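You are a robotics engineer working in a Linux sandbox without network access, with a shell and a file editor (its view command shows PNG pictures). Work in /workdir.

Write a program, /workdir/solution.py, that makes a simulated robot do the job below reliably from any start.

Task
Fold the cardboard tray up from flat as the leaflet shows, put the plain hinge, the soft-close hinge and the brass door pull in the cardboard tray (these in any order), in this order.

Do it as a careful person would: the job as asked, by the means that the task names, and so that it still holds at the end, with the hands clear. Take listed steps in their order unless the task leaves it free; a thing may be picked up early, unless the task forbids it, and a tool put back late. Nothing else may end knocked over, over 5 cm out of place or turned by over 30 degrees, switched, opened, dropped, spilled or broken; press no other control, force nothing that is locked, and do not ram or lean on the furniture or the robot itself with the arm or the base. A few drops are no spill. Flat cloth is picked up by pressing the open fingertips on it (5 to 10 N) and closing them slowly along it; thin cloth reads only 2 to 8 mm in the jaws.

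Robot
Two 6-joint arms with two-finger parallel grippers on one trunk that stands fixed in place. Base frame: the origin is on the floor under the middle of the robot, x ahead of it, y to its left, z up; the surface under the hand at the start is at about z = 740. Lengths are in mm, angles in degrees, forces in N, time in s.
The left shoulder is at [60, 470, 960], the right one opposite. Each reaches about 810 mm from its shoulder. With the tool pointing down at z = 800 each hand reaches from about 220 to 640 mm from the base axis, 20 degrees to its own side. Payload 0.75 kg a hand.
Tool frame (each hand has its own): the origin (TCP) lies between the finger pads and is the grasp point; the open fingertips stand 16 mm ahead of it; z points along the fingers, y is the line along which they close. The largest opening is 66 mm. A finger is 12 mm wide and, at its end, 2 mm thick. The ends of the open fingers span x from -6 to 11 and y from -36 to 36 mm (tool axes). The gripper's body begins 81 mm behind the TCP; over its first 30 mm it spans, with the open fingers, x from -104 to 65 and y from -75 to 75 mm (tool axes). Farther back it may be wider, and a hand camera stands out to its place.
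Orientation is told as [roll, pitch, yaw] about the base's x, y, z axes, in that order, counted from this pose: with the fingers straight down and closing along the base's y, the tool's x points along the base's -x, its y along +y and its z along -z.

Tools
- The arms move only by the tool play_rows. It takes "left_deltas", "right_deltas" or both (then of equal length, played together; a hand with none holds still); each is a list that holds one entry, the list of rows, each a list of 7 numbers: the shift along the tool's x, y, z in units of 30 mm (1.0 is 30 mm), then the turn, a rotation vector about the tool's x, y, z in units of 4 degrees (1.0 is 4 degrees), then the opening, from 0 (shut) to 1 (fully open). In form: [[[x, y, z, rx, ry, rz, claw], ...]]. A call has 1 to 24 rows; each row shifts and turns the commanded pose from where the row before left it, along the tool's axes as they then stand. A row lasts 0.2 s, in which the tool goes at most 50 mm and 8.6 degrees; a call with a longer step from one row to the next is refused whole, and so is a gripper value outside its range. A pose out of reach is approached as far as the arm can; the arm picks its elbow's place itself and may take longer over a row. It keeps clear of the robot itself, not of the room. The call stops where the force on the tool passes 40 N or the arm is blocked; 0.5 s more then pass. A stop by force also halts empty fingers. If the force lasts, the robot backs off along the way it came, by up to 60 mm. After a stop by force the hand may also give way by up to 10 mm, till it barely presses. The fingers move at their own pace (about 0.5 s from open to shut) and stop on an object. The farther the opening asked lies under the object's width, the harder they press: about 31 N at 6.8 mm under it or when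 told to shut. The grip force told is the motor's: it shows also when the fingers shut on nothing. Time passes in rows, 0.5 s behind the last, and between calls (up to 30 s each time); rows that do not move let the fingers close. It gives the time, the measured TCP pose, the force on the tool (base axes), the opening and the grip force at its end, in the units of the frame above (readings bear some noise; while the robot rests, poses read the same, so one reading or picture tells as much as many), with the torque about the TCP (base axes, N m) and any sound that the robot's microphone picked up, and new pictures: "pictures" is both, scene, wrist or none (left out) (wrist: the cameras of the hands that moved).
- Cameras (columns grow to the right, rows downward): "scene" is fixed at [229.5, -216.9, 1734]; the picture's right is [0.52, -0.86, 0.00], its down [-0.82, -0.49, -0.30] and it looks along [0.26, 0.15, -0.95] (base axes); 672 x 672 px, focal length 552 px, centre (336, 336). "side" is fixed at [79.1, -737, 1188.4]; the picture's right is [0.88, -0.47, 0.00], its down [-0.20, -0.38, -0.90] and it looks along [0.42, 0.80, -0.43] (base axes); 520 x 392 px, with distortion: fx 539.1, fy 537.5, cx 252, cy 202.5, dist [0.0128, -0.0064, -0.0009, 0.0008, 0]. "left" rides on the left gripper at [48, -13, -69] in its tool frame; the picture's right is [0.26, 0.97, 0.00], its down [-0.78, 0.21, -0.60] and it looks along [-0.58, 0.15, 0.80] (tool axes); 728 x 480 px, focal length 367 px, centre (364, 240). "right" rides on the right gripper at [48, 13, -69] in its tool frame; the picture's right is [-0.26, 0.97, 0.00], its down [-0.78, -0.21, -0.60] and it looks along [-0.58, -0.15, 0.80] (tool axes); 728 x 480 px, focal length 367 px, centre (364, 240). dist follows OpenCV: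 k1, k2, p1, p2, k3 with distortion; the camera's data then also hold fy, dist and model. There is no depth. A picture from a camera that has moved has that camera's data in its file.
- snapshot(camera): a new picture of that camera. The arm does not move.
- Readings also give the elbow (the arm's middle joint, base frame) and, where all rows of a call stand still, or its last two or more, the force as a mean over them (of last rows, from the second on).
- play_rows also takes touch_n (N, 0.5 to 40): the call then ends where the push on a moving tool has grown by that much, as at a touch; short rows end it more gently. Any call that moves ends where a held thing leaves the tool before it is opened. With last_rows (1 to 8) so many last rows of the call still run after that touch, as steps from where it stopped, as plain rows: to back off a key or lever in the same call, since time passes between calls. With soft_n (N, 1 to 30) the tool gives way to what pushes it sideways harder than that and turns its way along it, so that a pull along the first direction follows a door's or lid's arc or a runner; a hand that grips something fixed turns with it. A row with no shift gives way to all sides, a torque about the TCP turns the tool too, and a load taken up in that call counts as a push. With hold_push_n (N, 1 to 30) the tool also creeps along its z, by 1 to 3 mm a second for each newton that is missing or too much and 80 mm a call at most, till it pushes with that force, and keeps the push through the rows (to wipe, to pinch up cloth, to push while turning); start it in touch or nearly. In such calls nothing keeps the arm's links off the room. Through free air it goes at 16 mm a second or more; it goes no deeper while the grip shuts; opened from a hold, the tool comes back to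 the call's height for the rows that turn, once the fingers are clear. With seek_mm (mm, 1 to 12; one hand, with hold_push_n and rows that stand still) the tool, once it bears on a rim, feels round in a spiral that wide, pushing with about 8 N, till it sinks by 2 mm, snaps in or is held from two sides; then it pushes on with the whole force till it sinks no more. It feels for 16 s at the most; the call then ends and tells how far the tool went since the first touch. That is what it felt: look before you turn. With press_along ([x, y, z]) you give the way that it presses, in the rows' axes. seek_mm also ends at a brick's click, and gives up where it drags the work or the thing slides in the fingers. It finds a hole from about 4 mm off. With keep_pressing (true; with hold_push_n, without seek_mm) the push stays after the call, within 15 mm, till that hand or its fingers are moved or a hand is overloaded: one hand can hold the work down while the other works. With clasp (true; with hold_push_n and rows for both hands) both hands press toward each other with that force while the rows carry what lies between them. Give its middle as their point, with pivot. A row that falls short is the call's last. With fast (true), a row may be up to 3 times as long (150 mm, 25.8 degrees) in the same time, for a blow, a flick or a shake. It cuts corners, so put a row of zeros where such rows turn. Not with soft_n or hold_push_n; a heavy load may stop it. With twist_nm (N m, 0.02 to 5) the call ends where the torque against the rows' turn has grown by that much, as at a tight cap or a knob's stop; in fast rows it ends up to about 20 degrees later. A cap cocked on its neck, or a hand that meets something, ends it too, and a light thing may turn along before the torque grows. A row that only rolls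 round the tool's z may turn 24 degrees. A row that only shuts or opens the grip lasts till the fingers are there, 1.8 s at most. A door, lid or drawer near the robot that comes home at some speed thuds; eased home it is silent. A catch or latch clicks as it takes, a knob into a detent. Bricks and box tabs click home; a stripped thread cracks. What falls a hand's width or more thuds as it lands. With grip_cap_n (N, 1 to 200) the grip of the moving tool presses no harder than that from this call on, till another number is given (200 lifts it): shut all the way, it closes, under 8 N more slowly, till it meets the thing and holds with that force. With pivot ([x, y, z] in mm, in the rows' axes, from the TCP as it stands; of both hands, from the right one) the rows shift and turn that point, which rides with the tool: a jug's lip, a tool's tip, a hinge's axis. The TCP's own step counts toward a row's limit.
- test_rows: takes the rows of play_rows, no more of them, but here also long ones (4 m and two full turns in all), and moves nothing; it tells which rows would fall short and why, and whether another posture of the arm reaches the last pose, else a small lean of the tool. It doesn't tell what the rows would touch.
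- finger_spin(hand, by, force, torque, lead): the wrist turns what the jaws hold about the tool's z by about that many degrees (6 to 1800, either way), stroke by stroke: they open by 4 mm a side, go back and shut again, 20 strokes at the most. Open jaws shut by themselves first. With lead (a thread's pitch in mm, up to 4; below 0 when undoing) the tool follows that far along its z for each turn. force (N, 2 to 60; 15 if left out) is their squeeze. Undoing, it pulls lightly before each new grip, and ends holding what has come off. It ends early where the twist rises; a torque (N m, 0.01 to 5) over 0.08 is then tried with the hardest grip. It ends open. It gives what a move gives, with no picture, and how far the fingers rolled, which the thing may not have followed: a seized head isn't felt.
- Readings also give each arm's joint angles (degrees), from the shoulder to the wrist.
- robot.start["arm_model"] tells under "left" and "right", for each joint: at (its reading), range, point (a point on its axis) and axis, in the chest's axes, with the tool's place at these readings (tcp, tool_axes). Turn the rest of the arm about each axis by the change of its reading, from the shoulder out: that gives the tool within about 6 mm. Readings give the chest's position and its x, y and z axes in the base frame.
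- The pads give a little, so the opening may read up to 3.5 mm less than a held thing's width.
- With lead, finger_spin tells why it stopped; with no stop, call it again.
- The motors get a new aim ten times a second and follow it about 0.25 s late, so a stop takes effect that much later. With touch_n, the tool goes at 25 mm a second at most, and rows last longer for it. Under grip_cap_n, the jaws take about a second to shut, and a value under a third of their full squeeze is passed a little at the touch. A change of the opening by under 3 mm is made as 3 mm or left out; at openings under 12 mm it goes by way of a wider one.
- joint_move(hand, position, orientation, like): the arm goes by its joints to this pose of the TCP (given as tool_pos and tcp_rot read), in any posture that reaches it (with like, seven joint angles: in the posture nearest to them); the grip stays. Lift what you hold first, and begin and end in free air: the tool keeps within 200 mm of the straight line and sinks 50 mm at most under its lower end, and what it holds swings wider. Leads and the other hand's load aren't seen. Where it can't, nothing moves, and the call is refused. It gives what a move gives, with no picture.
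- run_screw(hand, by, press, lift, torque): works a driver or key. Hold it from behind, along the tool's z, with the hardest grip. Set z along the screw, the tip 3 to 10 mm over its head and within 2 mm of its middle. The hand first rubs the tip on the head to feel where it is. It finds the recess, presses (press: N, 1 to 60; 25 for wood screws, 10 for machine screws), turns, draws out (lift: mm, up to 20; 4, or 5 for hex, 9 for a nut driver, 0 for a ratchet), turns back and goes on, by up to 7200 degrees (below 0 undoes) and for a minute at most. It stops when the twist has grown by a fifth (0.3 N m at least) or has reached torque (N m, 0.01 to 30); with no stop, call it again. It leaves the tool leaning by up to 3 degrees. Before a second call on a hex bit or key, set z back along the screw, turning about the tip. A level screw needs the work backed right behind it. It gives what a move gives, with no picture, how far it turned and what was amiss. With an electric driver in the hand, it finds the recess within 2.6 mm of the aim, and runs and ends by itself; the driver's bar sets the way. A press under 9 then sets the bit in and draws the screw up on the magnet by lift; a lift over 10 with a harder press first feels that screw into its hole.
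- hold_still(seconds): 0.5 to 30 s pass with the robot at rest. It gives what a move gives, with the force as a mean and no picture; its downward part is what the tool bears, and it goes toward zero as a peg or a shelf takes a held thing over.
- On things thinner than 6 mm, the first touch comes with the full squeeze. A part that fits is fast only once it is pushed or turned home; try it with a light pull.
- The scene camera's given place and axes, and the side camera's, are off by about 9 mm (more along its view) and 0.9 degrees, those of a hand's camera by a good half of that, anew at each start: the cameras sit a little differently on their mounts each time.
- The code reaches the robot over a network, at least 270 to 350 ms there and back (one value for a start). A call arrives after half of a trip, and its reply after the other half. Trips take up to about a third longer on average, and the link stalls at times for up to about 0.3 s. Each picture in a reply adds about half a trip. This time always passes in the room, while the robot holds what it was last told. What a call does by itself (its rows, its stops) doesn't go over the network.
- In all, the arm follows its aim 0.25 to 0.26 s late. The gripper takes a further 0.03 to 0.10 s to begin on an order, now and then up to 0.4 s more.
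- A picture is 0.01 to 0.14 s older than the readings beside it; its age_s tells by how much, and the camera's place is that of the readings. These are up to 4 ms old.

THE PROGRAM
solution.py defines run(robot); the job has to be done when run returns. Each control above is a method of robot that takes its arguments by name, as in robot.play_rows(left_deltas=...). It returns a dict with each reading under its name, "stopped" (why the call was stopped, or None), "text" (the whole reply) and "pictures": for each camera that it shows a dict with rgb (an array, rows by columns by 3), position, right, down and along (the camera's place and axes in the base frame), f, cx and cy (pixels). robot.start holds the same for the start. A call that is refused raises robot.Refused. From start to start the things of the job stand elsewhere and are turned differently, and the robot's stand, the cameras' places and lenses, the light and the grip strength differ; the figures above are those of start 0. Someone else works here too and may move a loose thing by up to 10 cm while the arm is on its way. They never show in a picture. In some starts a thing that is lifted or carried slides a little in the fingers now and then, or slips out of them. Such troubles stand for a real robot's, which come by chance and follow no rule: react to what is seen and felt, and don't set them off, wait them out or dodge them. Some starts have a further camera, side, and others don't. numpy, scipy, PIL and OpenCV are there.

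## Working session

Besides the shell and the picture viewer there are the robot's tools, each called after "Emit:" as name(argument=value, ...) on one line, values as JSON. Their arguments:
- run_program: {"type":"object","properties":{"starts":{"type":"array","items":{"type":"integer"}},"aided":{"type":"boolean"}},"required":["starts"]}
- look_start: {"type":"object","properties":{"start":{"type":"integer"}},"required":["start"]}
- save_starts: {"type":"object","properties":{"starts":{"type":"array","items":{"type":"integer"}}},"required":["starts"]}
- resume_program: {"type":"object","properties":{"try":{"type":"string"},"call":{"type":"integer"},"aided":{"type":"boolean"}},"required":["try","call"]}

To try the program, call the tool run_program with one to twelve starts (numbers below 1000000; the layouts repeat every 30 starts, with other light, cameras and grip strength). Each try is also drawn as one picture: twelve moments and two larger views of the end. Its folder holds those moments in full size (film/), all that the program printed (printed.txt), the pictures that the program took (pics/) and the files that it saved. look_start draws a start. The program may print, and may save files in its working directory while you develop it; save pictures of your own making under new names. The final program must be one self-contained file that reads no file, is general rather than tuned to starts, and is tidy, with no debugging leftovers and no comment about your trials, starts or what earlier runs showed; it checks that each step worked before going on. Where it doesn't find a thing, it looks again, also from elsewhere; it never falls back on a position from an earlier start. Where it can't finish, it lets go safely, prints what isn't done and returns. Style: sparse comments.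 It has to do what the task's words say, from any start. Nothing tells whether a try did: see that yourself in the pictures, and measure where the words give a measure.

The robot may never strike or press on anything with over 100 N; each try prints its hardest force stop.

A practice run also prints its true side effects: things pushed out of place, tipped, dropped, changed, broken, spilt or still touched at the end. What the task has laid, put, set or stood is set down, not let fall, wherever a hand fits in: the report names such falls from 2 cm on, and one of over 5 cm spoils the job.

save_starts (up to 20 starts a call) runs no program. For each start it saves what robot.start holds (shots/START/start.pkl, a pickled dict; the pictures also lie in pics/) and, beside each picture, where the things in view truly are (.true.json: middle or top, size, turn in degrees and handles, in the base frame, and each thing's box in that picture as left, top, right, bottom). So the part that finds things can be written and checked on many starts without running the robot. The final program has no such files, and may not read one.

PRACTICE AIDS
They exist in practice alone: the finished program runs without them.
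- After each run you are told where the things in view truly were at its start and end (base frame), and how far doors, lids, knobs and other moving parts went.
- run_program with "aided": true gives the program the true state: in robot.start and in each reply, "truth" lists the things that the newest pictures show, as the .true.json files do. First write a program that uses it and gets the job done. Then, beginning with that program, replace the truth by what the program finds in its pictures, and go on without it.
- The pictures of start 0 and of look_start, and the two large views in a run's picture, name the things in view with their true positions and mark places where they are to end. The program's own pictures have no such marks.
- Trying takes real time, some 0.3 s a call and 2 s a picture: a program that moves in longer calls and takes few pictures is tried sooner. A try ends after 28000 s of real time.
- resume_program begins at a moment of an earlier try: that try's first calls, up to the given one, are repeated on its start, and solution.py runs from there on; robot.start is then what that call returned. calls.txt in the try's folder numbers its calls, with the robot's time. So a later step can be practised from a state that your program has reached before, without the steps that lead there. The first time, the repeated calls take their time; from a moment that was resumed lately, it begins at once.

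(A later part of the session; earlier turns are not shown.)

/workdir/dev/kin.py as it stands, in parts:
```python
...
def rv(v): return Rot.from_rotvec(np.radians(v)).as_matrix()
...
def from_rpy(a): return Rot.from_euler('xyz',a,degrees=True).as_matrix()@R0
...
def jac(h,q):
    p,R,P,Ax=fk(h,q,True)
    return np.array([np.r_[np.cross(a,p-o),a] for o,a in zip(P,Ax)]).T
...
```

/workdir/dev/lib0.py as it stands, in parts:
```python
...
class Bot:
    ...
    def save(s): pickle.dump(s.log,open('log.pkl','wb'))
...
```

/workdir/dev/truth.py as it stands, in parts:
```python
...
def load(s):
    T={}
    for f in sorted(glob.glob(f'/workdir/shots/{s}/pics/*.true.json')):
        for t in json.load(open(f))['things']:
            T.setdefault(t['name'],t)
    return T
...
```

View /workdir/dev/a.png

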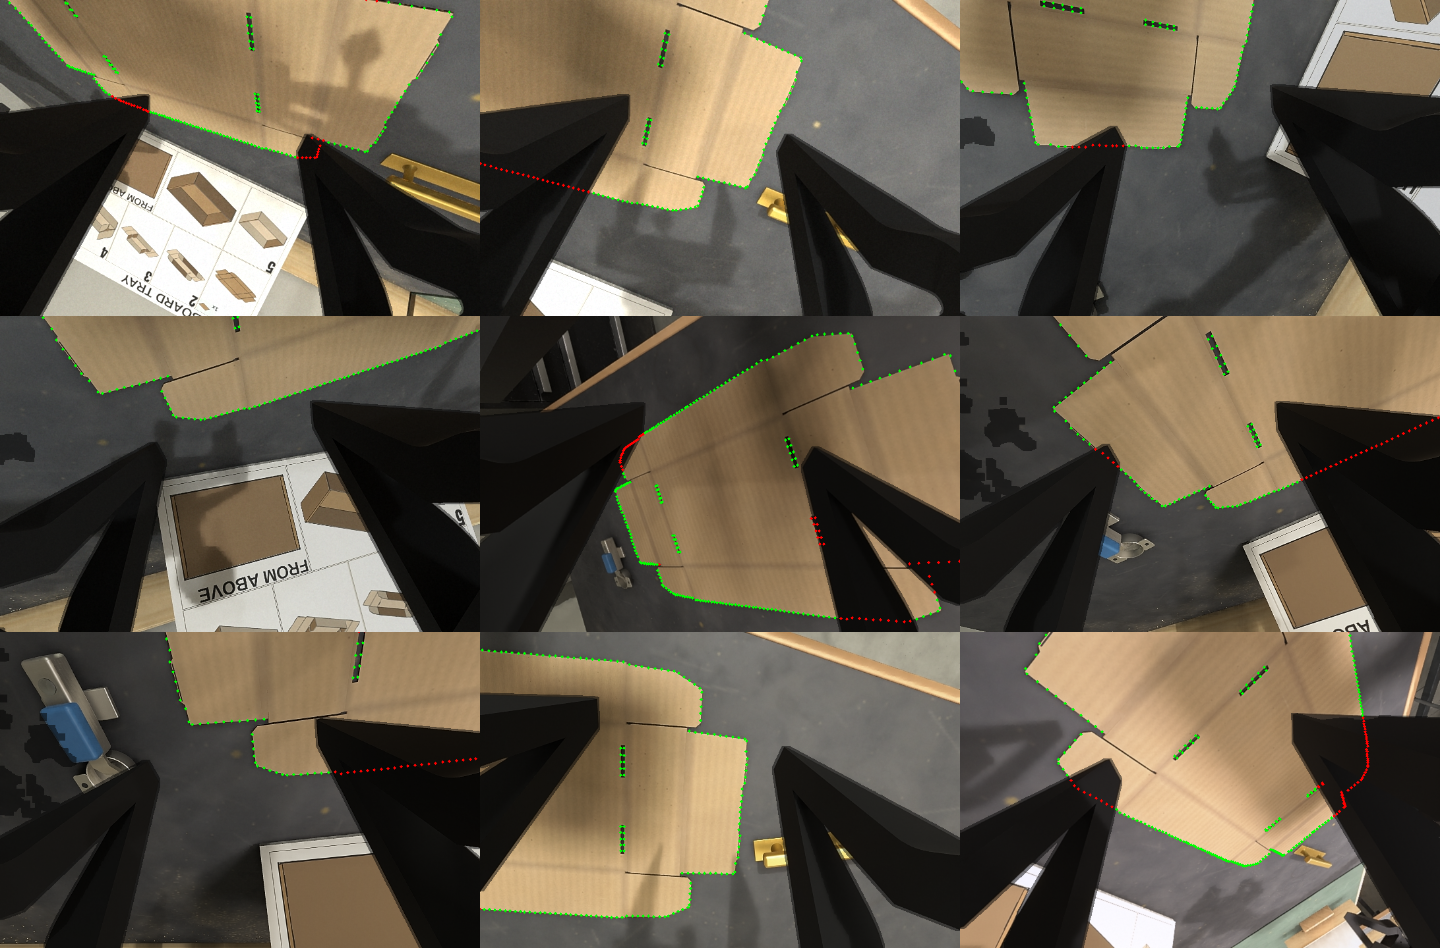

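```bash
cd /workdir; ls; ls dev runs; cat dev/kin.py; cat dev/lib0.py
```

```text
dev
pics
runs
shots
solution.py
start0
dev:
__pycache__
a.png
b.png
cal1.py
fric.py
fric2.py
geom.py
kin.py
lib0.py
m0.png
m1.png
m2.png
mont.py
stiff.py
truth.py
view.py

runs:
003_start18
004_start18
005_start1
005_start18
005_start8
006_start18
007_start18
008_start18
009_start18
010_start18
011_start18
012_start18
013_start18
014_start18
import numpy as np
from scipy.spatial.transform import Rotation as Rot
R0=np.diag([-1.,1,-1])
def rv(v): return Rot.from_rotvec(np.radians(v)).as_matrix()
def logr(R): return np.degrees(Rot.from_matrix(R).as_rotvec())
def from_rpy(a): return Rot.from_euler('xyz',a,degrees=True).as_matrix()@R0
def Rx(a):
    c,s=np.cos(np.radians(a)),np.sin(np.radians(a)); return np.array([[1,0,0],[0,c,-s],[0,s,c]])
def Ry(a):
    c,s=np.cos(np.radians(a)),np.sin(np.radians(a)); return np.array([[c,0,s],[0,1,0],[-s,0,c]])
def Rz(a):
    c,s=np.cos(np.radians(a)),np.sin(np.radians(a)); return np.array([[c,-s,0],[s,c,0],[0,0,1]])
SGN={'left':-1,'right':1}
LO=np.array([-175,-104,2,-175,-105,-175.]); HI=np.array([175,70,178,175,126,175.])
def shoulder(h): return np.array([60,-470.*SGN[h],960])
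def fk(h,q,full=False):
    s=SGN[h]; A=Rz(s*q[0]); B=A@Ry(q[1]); e=shoulder(h)+B@[60,0,300]
    C=B@Ry(q[2]); w=e+C@[0,0,300]; D=C@Rz(s*q[3]); E=D@Ry(q[4]); R=E@Rz(s*q[5])
    p=w+R[:,2]*200
    if full: return p,R,[shoulder(h),shoulder(h),e,w,w,w],[s*A[:,2],A[:,1],B[:,1],s*C[:,2],D[:,1],s*E[:,2]]
    return p,R
def jac(h,q):
    p,R,P,Ax=fk(h,q,True)
    return np.array([np.r_[np.cross(a,p-o),a] for o,a in zip(P,Ax)]).T
L1=np.hypot(60,300); A1=np.degrees(np.arctan2(60,300))
def ik(h,p,R,near=None):
    s=SGN[h]; w=p-200*R[:,2]-shoulder(h)
    q0=s*np.degrees(np.arctan2(w[1],w[0])); r=np.hypot(w[0],w[1]); d=np.hypot(r,w[2])
    c=(d*d-L1*L1-300*300)/(2*L1*300)
    if abs(c)>1: return None
    b=np.arccos(c); a=np.arctan2(r,w[2])-np.arctan2(300*np.sin(b),L1+300*np.cos(b))
    q1=np.degrees(a)-A1; q2=np.degrees(b)+A1
    M=(Rz(s*q0)@Ry(q1+q2)).T@R
    q4=np.degrees(np.arccos(np.clip(M[2,2],-1,1))); q3=s*np.degrees(np.arctan2(M[1,2],M[0,2])); q5=s*np.degrees(np.arctan2(M[2,1],-M[2,0]))
    q=np.array([q0,q1,q2,q3,q4,q5])
    if near is not None:
        alt=q+[0,0,0,180,-2*q4,180]
        q,alt=(near+(a-near+180)%360-180 for a in (q,alt))
        if np.abs(alt-near).sum()<np.abs(q-near).sum(): q=alt
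    return q
def margin(q): return -99 if q is None else min((q-LO).min(),(HI-q).min())
if __name__=='__main__':
    import pickle
    for k in range(5):
        st=pickle.load(open(f'/workdir/shots/{k}/start.pkl','rb'))
        for h in SGN:
            q=np.array(st[h+'_joint angles'])[[0,1,3,4,5,6]]
            p,R=fk(h,q); P=np.array(st[h+'_tool_pos']); Q=from_rpy(st[h+'_tcp_rot'])
            print(h,np.round(p-P,1),np.round(logr(R@Q.T),2),np.round(ik(h,P,Q)-q,2))
import numpy as np, pickle, time
from kin import *
SIDES=('left','right')
def unit(v): v=np.array(v,float); return v/np.linalg.norm(v)
def tool(z,y):
    z=unit(z); y=unit(np.array(y,float)-z*(z@np.array(y,float))); return np.column_stack([np.cross(y,z),y,z])
def lean(d,a):
    d=unit([d[0],d[1],0]); return d*np.sin(np.radians(a))+np.array([0,0,-np.cos(np.radians(a))])
def truth(rep):
    return {t['name']:t for t in rep.get('truth',[])}
class Bot:
    def __init__(s,robot):
        s.r=robot; s.last=robot.start; s.n=0
        s.cmd={h:s.read(h) for h in SIDES}
        s.grip={h:min(1,max(0,robot.start[h+'_finger_gap']/66.)) for h in SIDES}
        s.log=[]; s.T=truth(robot.start)
    def read(s,h): return np.array(s.last[h+'_tool_pos'],float),from_rpy(s.last[h+'_tcp_rot'])
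    def q(s,h): return np.array(s.last[h+'_joint angles'])[[0,1,3,4,5,6]]
    def rows(s,h,way):
        p,R=s.cmd[h]; out=[]
        for q,Q,g in way:
            out.append([*(R.T@(q-p)/30),*(logr(R.T@Q)/4),float(g)]); p,R=q,Q
        return [[float(x) for x in r] for r in out]
    def play(s,ways,**kw):
        n=max(len(w) for w in ways.values())
        ways={h:list(w)+[w[-1]]*(n-len(w)) for h,w in ways.items()}
        for h,w in ways.items():
            q=s.q(h)
            for p,R,g in w:
                q=ik(h,p,R,q)
                if margin(q)<0.2: print('!! margin',h,q); raise SystemExit
        for i in range(0,n,24):
            args={h+'_deltas':[s.rows(h,w[i:i+24])] for h,w in ways.items()}
            k=dict(kw)
            if i+24<n: k.pop('pictures',None)
            s.last=s.r.play_rows(**args,**k); s.n+=1
            s.T.update(truth(s.last))
            for h,w in ways.items():
                e=w[i:i+24][-1]; s.cmd[h]=(np.array(e[0],float),e[1]); s.grip[h]=e[2]
            for l in s.last['text'].split('\n'):
                if 'reach' in l or 'sound' in l or 'heard' in l: print('  >',l[:200])
            s.log.append(dict(cmd=dict(s.cmd),kw=k,rep={a:b for a,b in s.last.items()},hands=list(ways)))
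            if s.last['stopped']:
                print('STOP',s.last['stopped'][:70])
                for h in ways: s.cmd[h]=s.read(h)
                break
        return s.last
    def line(s,h,q,Q=None,g=None,step=40,turn=8,start=None,n=1):
        p,R=start[:2] if start is not None else s.cmd[h]
        Q=R if Q is None else Q; g=(start[2] if start is not None else s.grip[h]) if g is None else g
        q=np.array(q,float); w=logr(R.T@Q)
        n=int(max(n,np.ceil(np.linalg.norm(q-p)/step),np.ceil(np.linalg.norm(w)/turn)))
        return [(p+(q-p)*k/n,R@rv(w*k/n),g) for k in range(1,n+1)]
    def go(s,h,q,Q=None,g=None,step=40,n=1,**kw):
        return s.play({h:s.line(h,q,Q,g,step,n=n)},**kw)
    def snap(s,c):
        r=s.r.snapshot(camera=c); s.T.update(truth(r)); s.n+=1; return r
    def show(s,tag='',hs=SIDES):
        o=f'{tag} n={s.n}'
        for h in hs:
            p,R=s.read(h); c,C=s.cmd[h]
            o+=f' | {h[0]} p={np.round(p,1)} err={np.round(p-c,1)} F={s.last[h+"_ft_force"]}'
        print(o)
    def ang(s):
        T=s.T; t=T.get('cardboard tray',{})
        return f"   tray {t.get('centre')} yaw {t.get('yaw')} tilt {t.get('tilt')} "+' '.join(''.join(w[0] for w in n.split()[2:])+f"={t['now']:.0f}" for n,t in sorted(T.items()) if 'now' in t and n.startswith('cardboard') and abs(t['now'])>0.5)
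    def frame(s):
        t=s.T['cardboard tray']; psi=(t['yaw']%180)-90
        return np.array([t['centre'][0],t['centre'][1],740.]),Rz(psi)
    def save(s): pickle.dump(s.log,open('log.pkl','wb'))
KP=np.array([43,265,227,12,60,10.4])
DEAD=np.array([0.1,0.65,0.47,0.15,0.2,0.25])
def jpath(b,h,p,R,g):
    q0=ik(h,*b.cmd[h],b.q(h)); q1=ik(h,p,R)
    for n in range(1,200):
        w=[fk(h,q0+(q1-q0)*k/n) for k in range(n+1)]
        if all(np.linalg.norm(a[0]-c[0])<45 and np.linalg.norm(logr(a[1].T@c[1]))<8 for a,c in zip(w,w[1:])): return [(*a,g) for a in w[1:]]
def aim(h,p,R,force=(0,0,0),at=(0,0,0),off=0):
    """commanded pose that puts tool point `at` on p and pushes with force"""
    t=p-R@np.array(at,float); q=ik(h,t,R)
    if q is None: return t,R
    J=jac(h,q); f=np.array(force,float)
    tau=(J[:3].T@f+J[3:].T@np.cross(R@np.array(at,float),f))/1000
    return fk(h,q+np.degrees(tau/KP)+off)
```

```bash
cd /workdir; cat solution.py; cat dev/cal1.py; cat dev/truth.py dev/view.py
```

```text
import sys,os; sys.path.insert(0,'/workdir/dev')
from lib0 import *
np.set_printoptions(precision=1,suppress=True)
def run(robot):
    b=Bot(robot); L=pickle.load(open('/workdir/runs/013_start18/log.pkl','rb')); b.cmd=L[-1]['cmd']; b.snap('scene')
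    c,F=b.frame(); X,Y=F[:,0],F[:,1]; Z=np.array([0,0,1.])
    W=lambda x,y,z: c+F@[x,y,z]
    RR=tool(lean(Y,45),Y)
    tip=np.array([2,0,16.])
    def rep(tag,cam='side'):
        b.snap(cam); p,R=b.read('right'); print(tag,np.round(F.T@(p+R@tip-c)),b.last['right_ft_force'],b.ang()[8:])
    def arc(a,r=40,f=0,y0=-104):
        d=-Y*np.cos(np.radians(a))+Z*np.sin(np.radians(a))
        return aim('right',W(0,y0,1)+d*r+Z*3,RR,-d*f,tip)
    for a,t in ((150,20),(170,0),(190,0),(210,0),(210,10)):
        b.play({'right':[(*arc(k),0) for k in range(20,a+1,10)]}); rep(f'push {a}')
        if t: robot.hold_still(seconds=t)
        b.play({'right':[(*arc(k),0) for k in range(a,29,-10)]}); rep(f'free after {t}')
    b.go('right',b.cmd['right'][0]+[-40,-100,80])
    b.go('left',b.cmd['left'][0]+[-70,40,0],step=8); b.go('left',b.cmd['left'][0]+[0,0,120]); rep('dragged')
    b.save()
import pickle,glob,sys,numpy as np,cv2
from kin import *
from PIL import Image
np.set_printoptions(precision=1,suppress=True,linewidth=200)
Q=[(123.5,0),(123.5,103.4),(121.5,104.5),(119,147.5),(106,170.3),(77.5,170.3),(73,166.5),(73,159),(69.5,159),(66.5,213.6),(53,213.6),(51,215.3),(24,215.3),(22,213.6),(0,213.6)]
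def model(Q=Q):
    P=[];N=[];I=[]
    for sx in (1,-1):
        for sy in (1,-1):
            segs=[(k,a,b) for k,(a,b) in enumerate(zip(Q,Q[1:])) if np.hypot(a[0]-b[0],a[1]-b[1])>9]
            segs+=[(20,(23,99.6),(52,99.6)),(21,(52,102.8),(23,102.8))]
            for k,a,b in segs:
                a,b=np.array(a,float),np.array(b,float); L=np.linalg.norm(b-a); d=(b-a)/L; n=np.array([d[1],-d[0]])
                if k>=20: n=-n
                m=max(2,int(L/5))
                for t in np.linspace(2,L-2,m):
                    p=a+d*t; P.append([p[0]*sx,p[1]*sy,1.7]); N.append([n[0]*sx,n[1]*sy,0]); I.append(k)
    return np.array(P),np.array(N),np.array(I)
def proj(P,C,R,p):
    c=(P-C)@R; return np.c_[p['cx']+p['f']*c[:,0]/c[:,2],p['cy']+p['f']*c[:,1]/c[:,2]],c[:,2]
def fit(p,c,F,mask,dbg=None):
    P,N,I=model(); P=c+P@F.T; N=N@F.T
    rgb=cv2.GaussianBlur(p['rgb'].astype('f4'),(0,0),0.8)
    card=np.clip(((rgb[...,0]-rgb[...,2])/(rgb.sum(2)+30)-0.06)/0.06,0,1)
    red=np.log(rgb[...,0]+25)
    C0=p['position']; R0_=np.column_stack([p['right'],p['down'],p['along']]); x=np.zeros(6)
    pose=lambda x:(C0+x[:3],rv(x[3:])@R0_)
    for w in (50,40,30,20,12,8,5,4,3):
        C,R=pose(x); u,z=proj(P,C,R,p); n=proj(P+N*0.5,C,R,p)[0]-u; t=proj(P+np.cross(N,[0,0,1])*0.5,C,R,p)[0]-u
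        t/=np.linalg.norm(t,axis=1)[:,None]; n-=t*(n*t).sum(1)[:,None]; sc=np.linalg.norm(n,axis=1)*2; n/=np.linalg.norm(n,axis=1)[:,None]
        s=np.arange(-w-3,w+3.01,0.5); G=(u[:,None]+n[:,None]*s[None,:,None]).astype('f4')
        g=lambda im,bv=0:cv2.remap(im,G[...,0],G[...,1],cv2.INTER_LINEAR,borderValue=bv)
        r,k,m=g(red),g(card),g(mask,1)
        score=(r[:,4:-8]-r[:,8:-4])*k[:,:-12]*(np.maximum(m[:,:-12],m[:,12:])<0.01)*np.where(I[:,None]<20,1-k[:,12:],1)
        j=score.argmax(1); best=score.max(1); ok=(z>30)&(best>0.12)&(j>0)&(j<score.shape[1]-1)&((I<20)|(w<10))
        j=np.clip(j,1,score.shape[1]-2); ii=np.arange(len(j)); a,b_,c_=score[ii,j-1],score[ii,j],score[ii,j+1]
        d=s[j+6]+0.25*(a-c_)/np.minimum(a-2*b_+c_,-1e-6)
        if ok.sum()<15: return None
        tgt=u+n*d[:,None]
        for it in range(4):
            res=lambda x:((proj(P[ok],*pose(x),p)[0]-tgt[ok])*n[ok]).sum(1)
            e=res(x); J=np.column_stack([(res(x+np.eye(6)[i]*1e-3)-e)/1e-3 for i in range(6)])
            W=1/(1+(e/(w/4))**2)/(max(w/5,1))**2; Pr=np.diag(1/np.array([12,12,12,4,4,4.])**2)
            H=J.T@(J*W[:,None])+Pr; x=x-np.linalg.solve(H,J.T@(W*e)+Pr@x)
    if dbg is not None:
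        im=p['rgb'].copy(); im[mask>0]//=2
        for a,o,zz in zip(proj(P,*pose(x),p)[0],ok,z):
            if zz>30: cv2.circle(im,(int(a[0]),int(a[1])),2,(0,255,0) if o else (255,0,0),-1)
        dbg.append(im)
    return x,ok.sum(),np.median(np.abs(e)),I[ok],-e/sc[ok],np.sqrt(np.diag(np.linalg.inv(H)))
if __name__=='__main__':
    out=[];dbg=[];E={}
    for d in sorted(glob.glob('/workdir/runs/005*')):
        L=[e for e in pickle.load(open(d+'/log.pkl','rb')) if e['kw'].get('pictures')]
        t=[t for e in L for t in e['rep']['truth'] if t['name']=='cardboard tray'][0]
        c=np.array([*t['centre'][:2],740.]); F=Rz(t['yaw']%180-90)
        for h in ('left','right'):
            st=np.array([e['rep']['pictures'][h]['rgb'].max(2) for e in L]); mask=(np.percentile(st,90,axis=0)<95).astype('u1')
            mask=cv2.dilate(cv2.morphologyEx(mask,cv2.MORPH_OPEN,np.ones((5,5),'u1')),np.ones((7,7),'u1')).astype('f4')
            np.save(f'/tmp/mask_{d[-2:]}_{h}.npy',mask)
            X=[]
            for e in L:
                r=e['rep']; p=r['pictures'][h]; f=fit(p,c,F,mask,dbg)
                if f and f[1]>60 and f[2]<0.8:
                    X.append(f[0]); out.append(dict(run=d,h=h,x=f[0],sd=f[5],q=np.array(r[h+'_joint angles'])[[0,1,3,4,5,6]],p=np.array(r[h+'_tool_pos']),R=from_rpy(r[h+'_tcp_rot']),C=p['position'],RC=np.column_stack([p['right'],p['down'],p['along']])))
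                    for i,v in zip(f[3],f[4]): E.setdefault(i,[]).append(v)
            X=np.array(X); print(d[-8:],h,len(X),'mean',X.mean(0),'sd',X.std(0))
    print({int(k):round(float(np.median(v)),2) for k,v in sorted(E.items())})
    pickle.dump(out,open('/tmp/cal.pkl','wb'))
    Image.fromarray(np.vstack([np.hstack([cv2.resize(dbg[(i*3+j)*15],(480,316)) for j in range(3)]) for i in range(3)])).save('a.png')
import json,glob,numpy as np
def load(s):
    T={}
    for f in sorted(glob.glob(f'/workdir/shots/{s}/pics/*.true.json')):
        for t in json.load(open(f))['things']:
            T.setdefault(t['name'],t)
    return T
if __name__=='__main__':
    import pickle
    for s in range(30):
        T=load(s)
        st=pickle.load(open(f'/workdir/shots/{s}/start.pkl','rb'))
        print(s, list(st['pictures']), st['left_tool_pos'], st['right_tool_pos'], st['chest position'])
        for n,t in T.items():
            if 'size' in t: print('   ',n,t.get('centre',t.get('top')),t['size'],t['yaw'],t.get('tilt'),t.get('foot_top_z'))
import sys,glob,os,numpy as np,cv2
from PIL import Image
def last(): return sorted(glob.glob('/workdir/runs/*'))[-1]
def grid(files,cols=3,w=600,out='/workdir/dev/a.png',crop=None):
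    ims=[]
    for f in files:
        im=np.array(Image.open(f).convert('RGB'))
        if crop: im=im[crop[1]:crop[3],crop[0]:crop[2]]
        h=int(w*0.72); k=min(w/im.shape[1],h/im.shape[0])
        im=cv2.resize(im,None,fx=k,fy=k,interpolation=cv2.INTER_AREA if k<1 else cv2.INTER_CUBIC)
        c=np.zeros((h,w,3),'u1'); c[:im.shape[0],:im.shape[1]]=im[:h,:w]
        cv2.putText(c,os.path.basename(f)[:-4],(4,16),0,0.55,(255,255,0),1); ims.append(c)
    while len(ims)%cols: ims.append(ims[0]*0)
    Image.fromarray(np.vstack([np.hstack(ims[i:i+cols]) for i in range(0,len(ims),cols)])).save(out)
if __name__=='__main__':
    d=last() if sys.argv[1]=='-' else glob.glob('/workdir/runs/'+sys.argv[1]+'*')[0]
    cols,w=int(sys.argv[2]),int(sys.argv[3])
    fs=[]
    for pat in sys.argv[4:]: fs+=sorted(glob.glob(d+'/pics/'+pat+'.png')) or sorted(glob.glob(d+'/'+pat+'.png'))
    print(d,[os.path.basename(f) for f in fs]); grid(fs,cols,w)
```

View /workdir/start0/pics/000_scene.png

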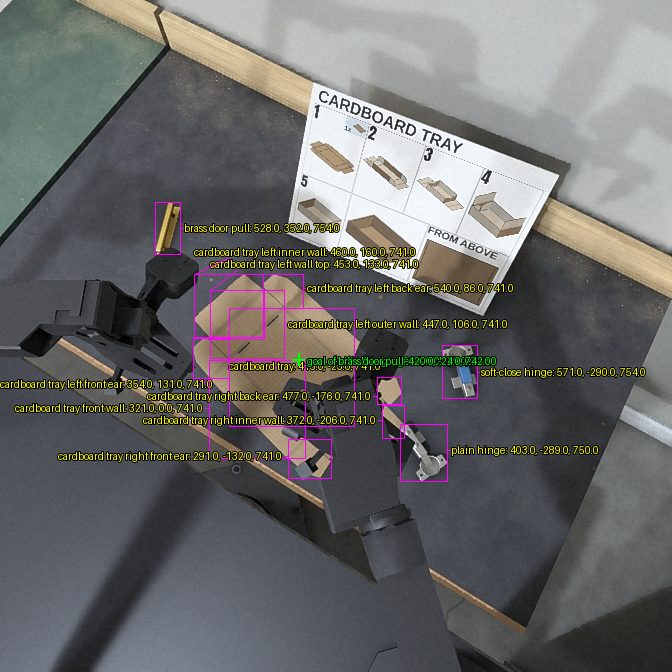

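View /workdir/start0/pics/000_side.png

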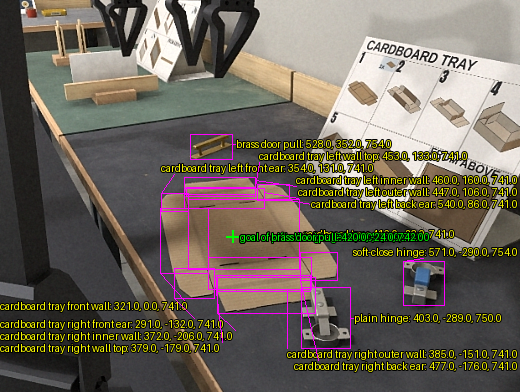

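```bash
cd /workdir; python3 dev/view.py 007 3 520 '*side*'; ls runs/007*/ runs/007*/pics; cat runs/007*/printed.txt | head -50; ls runs/007*/film
```

```text
/workdir/runs/007_start18 ['000_side.png', '024_side.png']
runs/007_start18/:
calls.txt
film
film.png
log.pkl
pics
printed.txt
solution.py

runs/007_start18/pics:
000_left.json
000_left.png
000_right.json
000_right.png
000_scene.json
000_scene.png
000_side.json
000_side.png
008_right.json
008_right.png
009_right.json
009_right.png
011_right.json
011_right.png
012_right.json
012_right.png
013_right.json
013_right.png
014_right.json
014_right.png
016_right.json
016_right.png
017_right.json
017_right.png
018_right.json
018_right.png
019_right.json
019_right.png
021_right.json
021_right.png
022_right.json
022_right.png
023_right.json
023_right.png
024_side.json
024_side.png
hold n=2 | l p=[431.1  46.8 761.6] err=[-0.9 -0.8  4.6] F=[-3.8, 3.6, 3.1]
hold n=3 | l p=[430.3  48.3 756.9] err=[ 4.5 -6.6 13.4] F=[-2.3, 1.9, 10.5]
hold n=4 | l p=[430.4  48.5 756.8] err=[ 11.  -14.   26.4] F=[-1.0, 2.2, 16.6]
down tip [  -1.9 -222.6    0.8] [-8.9, -3.3, 3.1]    tray [444.0, -6.0, 741.0] yaw -80.0 tilt 0 
down tip [  -1.5 -222.8    0.5] [-7.0, -1.9, 5.6]    tray [444.0, -6.0, 741.0] yaw -80.0 tilt 0 
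slide tip [  -1.8 -218.3    0.6] [-6.8, -5.2, 4.3]    tray [444.0, -6.0, 741.0] yaw -80.0 tilt 0 
slide tip [   0.  -212.7    1.1] [-6.1, -7.2, 4.4]    tray [444.0, -6.0, 741.0] yaw -80.0 tilt 0 
slide tip [   0.2 -212.6    1.1] [-7.4, -9.5, 6.1]    tray [444.0, -6.0, 741.0] yaw -80.0 tilt 0 
slide tip [   0.1 -212.8    1.2] [-3.0, -11.2, 3.7]    tray [444.0, -6.0, 741.0] yaw -80.0 tilt 0 
slide tip [   1.5 -211.8    1.6] [-0.5, -13.1, 3.3]    tray [444.0, -5.0, 741.0] yaw -80.0 tilt 0 
lift tip [   1.5 -211.7    1.7] [-1.8, -7.1, 1.7]    tray [444.0, -4.0, 741.0] yaw -80.0 tilt 0 
lift tip [   1.5 -211.7    1.7] [0.5, -5.4, -1.1]    tray [444.0, -4.0, 741.0] yaw -80.0 tilt 0 
lift tip [   1.4 -211.7    2. ] [2.7, -5.0, -4.2]    tray [444.0, -4.0, 741.0] yaw -80.0 tilt 0 
lift tip [   1.1 -211.4    2.8] [5.9, -3.3, -5.7]    tray [444.0, -4.0, 741.0] yaw -80.0 tilt 0 riw=1 rwt=1
lift tip [   0.8 -211.5    4.3] [3.2, -4.9, -5.9]    tray [444.0, -4.0, 741.0] yaw -80.0 tilt 0 riw=1 rwt=1
lift tip [   0.7 -211.1    8.3] [2.5, -5.7, -4.5]    tray [444.0, -4.0, 741.0] yaw -80.0 tilt 0 riw=3 rwt=3
lift tip [   0.8 -210.4   11.5] [1.8, -6.3, -5.4]    tray [444.0, -4.0, 741.0] yaw -80.0 tilt 0 riw=5 rwt=5
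lift tip [   0.7 -208.9   17.4] [3.2, -6.0, -4.8]    tray [444.0, -4.0, 741.0] yaw -80.0 tilt 0 riw=9 rwt=9
00_0s.png
01_0s.png
02_6s.png
03_6s.png
04_12s.png
05_12s.png
06_17s.png
07_17s.png
08_23s.png
09_23s.png
10_28s.png
11_28s.png
```

```bash
cd /workdir/dev; ls -la /tmp/cal.pkl; cat > cal2.py <<'E'
import pickle,numpy as np
from kin import *
np.set_printoptions(precision=1,suppress=True,linewidth=200)
D=pickle.load(open('/tmp/cal.pkl','rb'))
import collections
G=collections.defaultdict(list)
for d in D: G[d['run'][-7:],d['h']].append(d)
for k,L in G.items():
    h=k[1]
    E=[]
    for d in L:
        dR=rv(d['x'][3:]); tip=d['p']+d['R']@[0,0,16]
        e=d['C']+d['x'][:3]+dR@(tip-d['C'])-tip
        E.append(np.r_[e,d['x'][3:],d['R'].T@e,d['R'].T@d['x'][3:]])
    E=np.array(E); print(k,len(L)); print('  mean',E.mean(0)); print('  sd  ',E.std(0))
    # joint offsets + mount + blank pose
    A=[];b=[]
    for d,e in zip(L,E):
        J=jac(h,d['q']); R=d['R']; tip=d['p']+R@[0,0,16]
        Jt=np.vstack([(J[:3]+np.cross(J[3:].T,R@[0,0,16]).T)*np.pi/180,J[3:]])
        M=np.zeros((6,6)); M[:3,:3]=R; M[3:,3:]=R
        B=np.zeros((6,3)); B[0,0]=B[1,1]=1; B[:3,2]=np.cross([0,0,1],tip-[440,0,740])*np.pi/180; B[5,2]=1
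        W=np.diag([1,1,1,4,4,4.])
        A.append(W@np.hstack([Jt,M,B])); b.append(W@e[:6])
    A=np.vstack(A); b=np.concatenate(b); pr=np.diag(1/np.array([3]*6+[4]*3+[1]*3+[.4,.4,.4]))
    x=np.linalg.lstsq(np.vstack([A,pr]),np.r_[b,np.zeros(15)],rcond=None)[0]
    print('  joints',x[:6],'mount',x[6:12],'blank',x[12:],'res',(b-A@x).reshape(-1,6).std(0)/[1,1,1,4,4,4])
E
python3 cal2.py; cat fric2.py | head -60
```

```text
-rw-r--r-- 1 agent agent 74172 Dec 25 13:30 /tmp/cal.pkl
('_start1', 'left') 22
  mean [-4.9  0.8 -0.5  2.  -2.8 -3.7  5.6  1.9 -1.1 -1.4 -1.2  3.9]
  sd   [4.7 5.6 2.8 0.7 0.6 0.7 4.  5.2 2.8 2.1 1.5 1.2]
  joints [ 1.5  0.1  0.2 -3.5 -1.5 -0.5] mount [ 5.   4.5 -4.1 -0.4 -0.2  0. ] blank [ 0.1 -0.2  0.2] res [0.9 0.6 0.7 0.1 0.3 0.2]
('_start1', 'right') 22
  mean [-0.9  4.9  7.8  2.3  0.2 -2.1  0.5  5.1 -6.8 -1.6 -0.4  2.2]
  sd   [1.4 3.1 1.2 0.6 0.6 0.3 4.1 2.5 1.1 1.  1.2 0.4]
  joints [-0.1 -0.2 -0.   1.5 -1.   1. ] mount [ 1.2  1.9 -4.6 -0.7 -0.1  0.1] blank [-0.1 -0.1 -0.4] res [1.  1.1 1.  0.4 0.3 0.2]
('start18', 'left') 20
  mean [ 0.9 -6.7 -2.4  0.5 -1.   0.2 -1.  -5.4  4.  -0.3 -0.7 -0.1]
  sd   [1.7 2.1 2.2 0.7 0.4 0.3 3.  2.2 1.8 1.  0.4 0.4]
  joints [ 0.9 -0.  -0.  -1.3 -1.1  1.4] mount [-1.8 -2.2  2.7 -0.3  0.2 -0.2] blank [-0.1  0.1  0.1] res [0.7 0.4 0.5 0.1 0.2 0.1]
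('start18', 'right') 20
  mean [ 1.1  3.5 -0.4  0.4  0.1 -1.3 -2.   3.2  1.3 -0.1 -0.4  1.4]
  sd   [1.6 0.8 1.  0.4 0.3 0.1 1.  0.7 0.5 0.3 0.3 0.2]
  joints [-0.  -0.   0.   0.6 -0.2  0.9] mount [-2.1  2.1  1.3  0.3 -0.4  0.1] blank [-0.   0.  -0.1] res [0.7 0.4 0.5 0.2 0.3 0.1]
('_start8', 'left') 20
  mean [ 1.2  6.5 -5.7 -1.4 -0.9  1.  -5.6 10.3  3.4  1.4 -0.6 -0.6]
  sd   [8.2 4.  2.2 0.7 0.6 0.5 2.6 2.3 1.6 0.9 1.1 0.4]
  joints [-0.  -0.8  0.9  1.2 -1.7 -0.3] mount [-6.7 12.   5.3  0.3 -0.2  0. ] blank [-0.3  0.4  0.2] res [0.6 0.8 0.7 0.2 0.3 0.2]
('_start8', 'right') 23
  mean [ 4.1  3.4 -6.5 -0.1  0.1  0.4 -5.3  0.   7.4  0.1  0.4 -0.3]
  sd   [2.3 3.3 1.8 0.5 0.4 0.2 1.9 1.  1.2 0.4 0.4 0.2]
  joints [ 0.3 -0.2  0.1 -0.2 -0.3  0.6] mount [-4.5 -2.   8.3  0.1  0.5  0. ] blank [0.2 0.2 0.6] res [0.9 0.7 1.1 0.3 0.3 0.1]
import pickle,glob,numpy as np
from kin import *
np.set_printoptions(precision=2,suppress=True,linewidth=200)
for d in sorted(glob.glob('/workdir/runs/005*'))[1:]:
    L=pickle.load(open(d+'/log.pkl','rb'))
    for h in ('left','right'):
        A=[];y=[];AT=[];yT=[];A3=[]
        for e in L:
            r=e['rep']; qr=np.array(r[h+'_joint angles'])[[0,1,3,4,5,6]]
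            q=ik(h,np.array(r[h+'_tool_pos']),from_rpy(r[h+'_tcp_rot']),qr)
            qc=ik(h,*e['cmd'][h],qr)
            if qc is None or np.abs(qc-q).max()>2.2 or abs(q[4])<25: continue
            J=jac(h,q); J[:3]/=1000; er=np.radians(qc-q)
            M=-np.linalg.inv(J.T); M3=-np.linalg.inv(J[:3,:3].T); Mp=-np.linalg.pinv(J[:3].T)
            A.append(np.c_[M[:3]*er,M[:3]]); y.append(r[h+'_ft_force']); A3.append(np.c_[Mp*er,Mp])
            AT.append(np.c_[M[3:]*er,M[3:]]); yT.append(r[h+'_ft_torque'])
        for nm,a,b in (('full',A,y),('pinv',A3,y),('T',AT,yT)):
            a=np.vstack(a); b=np.hstack(b); k=np.linalg.lstsq(a,b,rcond=None)[0]
            print(d[-7:],h,nm,k[:6],k[6:],'res %.2f of %.2f'%(np.std(a@k-b),b.std()))
```

```bash
cd /workdir; cat runs/007*/solution.py; python3 dev/view.py 007 3 520 '000_right' '013_right' '023_right' '024_side' 'film/11*' 'film/06*'
```

```text
import sys,os; sys.path.insert(0,'/workdir/dev')
from lib0 import *
np.set_printoptions(precision=1,suppress=True)
def run(robot):
    b=Bot(robot); c,F=b.frame(); X,Y=F[:,0],F[:,1]; Z=np.array([0,0,1.])
    W=lambda x,y,z: c+F@[x,y,z]
    RL=tool(lean([0.6,-0.8],20),Y)
    RR=tool(lean(Y,35),Y)
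    tip=np.array([2,-33,16.])
    def rep(tag):
        p,R=b.read('right'); print(tag,'tip',np.round(F.T@(p+R@tip-c),1),b.last['right_ft_force'],b.ang())
    b.play({'left':b.line('left',W(0,50,2+40)-RL@[0,0,16],RL,0),'right':b.line('right',W(0,-228,40)-RR@tip,RR,1)})
    for f in (0,8,16):
        b.go('left',*aim('left',W(0,50,2),RL,(0,0,-f),(0,0,16)),step=10); b.show('hold',['left'])
    for f in (0,3):
        b.go('right',*aim('right',W(0,-222,0),RR,(0,0,-f),tip),step=10); rep('down')
    for k in range(1,6):
        b.go('right',*aim('right',W(0,-214,0),RR,Y*k*1.2-Z*3,tip),n=2,pictures='wrist'); rep('slide')
    for z in (0,3,6,9,12,16,20,25):
        b.go('right',*aim('right',W(0,-214+z*0.3,z),RR,Y*3,tip),n=2,pictures='wrist'); rep('lift')
    b.snap('side')
    b.save()
/workdir/runs/007_start18 ['000_right.png', '013_right.png', '023_right.png', '024_side.png', '11_28s.png', '06_17s.png']
```

View /workdir/dev/a.png

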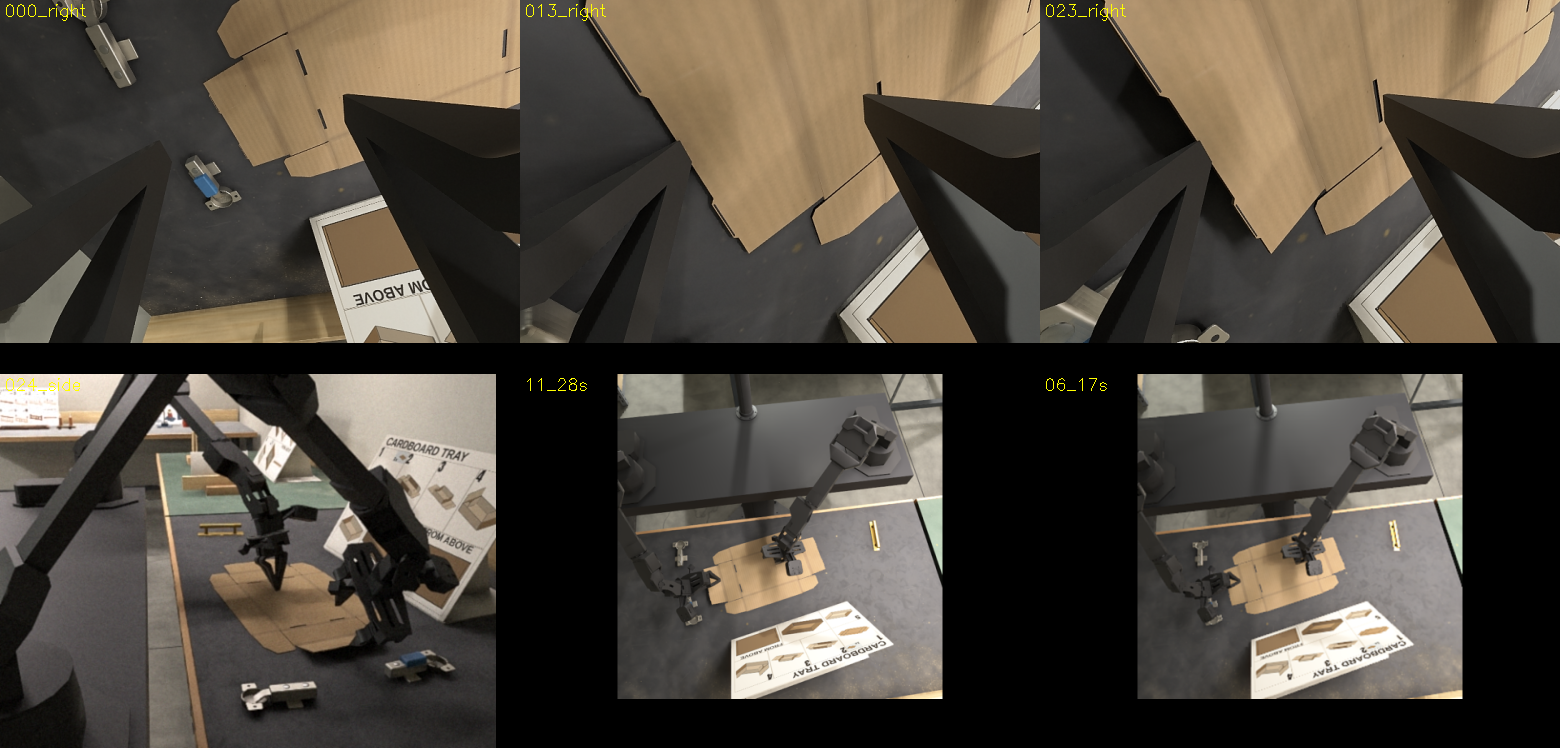

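```bash
cd /workdir/dev; cat > t1.py <<'E'
import pickle,glob,numpy as np,cv2
from kin import *
from PIL import Image
out=[]
for d in sorted(glob.glob('/workdir/runs/005*')):
    L=[e for e in pickle.load(open(d+'/log.pkl','rb')) if e['kw'].get('pictures')]
    row=[]
    for h in ('left','right'):
        st=np.array([e['rep']['pictures'][h]['rgb'] for e in L]); im=np.percentile(st,90,axis=0).astype('u1')
        r=L[0]['rep']; p=r['pictures'][h]; P=np.array(r[h+'_tool_pos']); R=from_rpy(r[h+'_tcp_rot'])
        RC=np.column_stack([p['right'],p['down'],p['along']])
        print(h,p['f'],p['cx'],p['cy'],np.round(R.T@(p['position']-P),2),np.round((R.T@RC).T,4).tolist(),r[h+'_finger_gap'])
        im=(255*(im/255.)**0.6).astype('u1')
        for y in (-33,33):
            for x in (-6,0,6):
                c=RC.T@(P+R@[x,y,16]-p['position']); u=(p['cx']+p['f']*c[0]/c[2],p['cy']+p['f']*c[1]/c[2])
                cv2.circle(im,(int(round(u[0])),int(round(u[1]))),2,(255,0,0) if x>0 else (0,255,0),-1)
        row.append(im)
    out.append(np.hstack(row))
Image.fromarray(np.vstack(out)).save('a.png')
E
python3 t1.py
```

```text
left 366.7 364.0 240.0 [ 47.14 -12.51 -69.32] [[0.2551, 0.9669, -0.0], [-0.776, 0.2047, -0.5966], [-0.5769, 0.1522, 0.8025]] 65.9
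right 366.7 364.0 240.0 [ 47.52  12.19 -70.21] [[-0.2557, 0.9667, -0.0017], [-0.7754, -0.2062, -0.5969], [-0.5773, -0.1513, 0.8023]] 65.9
left 366.7 364.0 240.0 [ 48.23 -12.7  -69.98] [[0.2558, 0.9667, -0.0018], [-0.7761, 0.2043, -0.5965], [-0.5763, 0.154, 0.8026]] 65.9
right 366.7 364.0 240.0 [ 47.53  13.13 -70.08] [[-0.2544, 0.9671, -0.0009], [-0.7761, -0.2048, -0.5964], [-0.5771, -0.1511, 0.8026]] 65.9
left 366.7 364.0 240.0 [ 48.09 -12.78 -69.78] [[0.2561, 0.9667, -0.0005], [-0.7755, 0.2051, -0.5971], [-0.577, 0.1534, 0.8021]] 66.0
right 366.7 364.0 240.0 [ 47.62  13.35 -69.66] [[-0.2555, 0.9668, -0.0007], [-0.7752, -0.2053, -0.5974], [-0.5778, -0.1521, 0.8019]] 66.0
```

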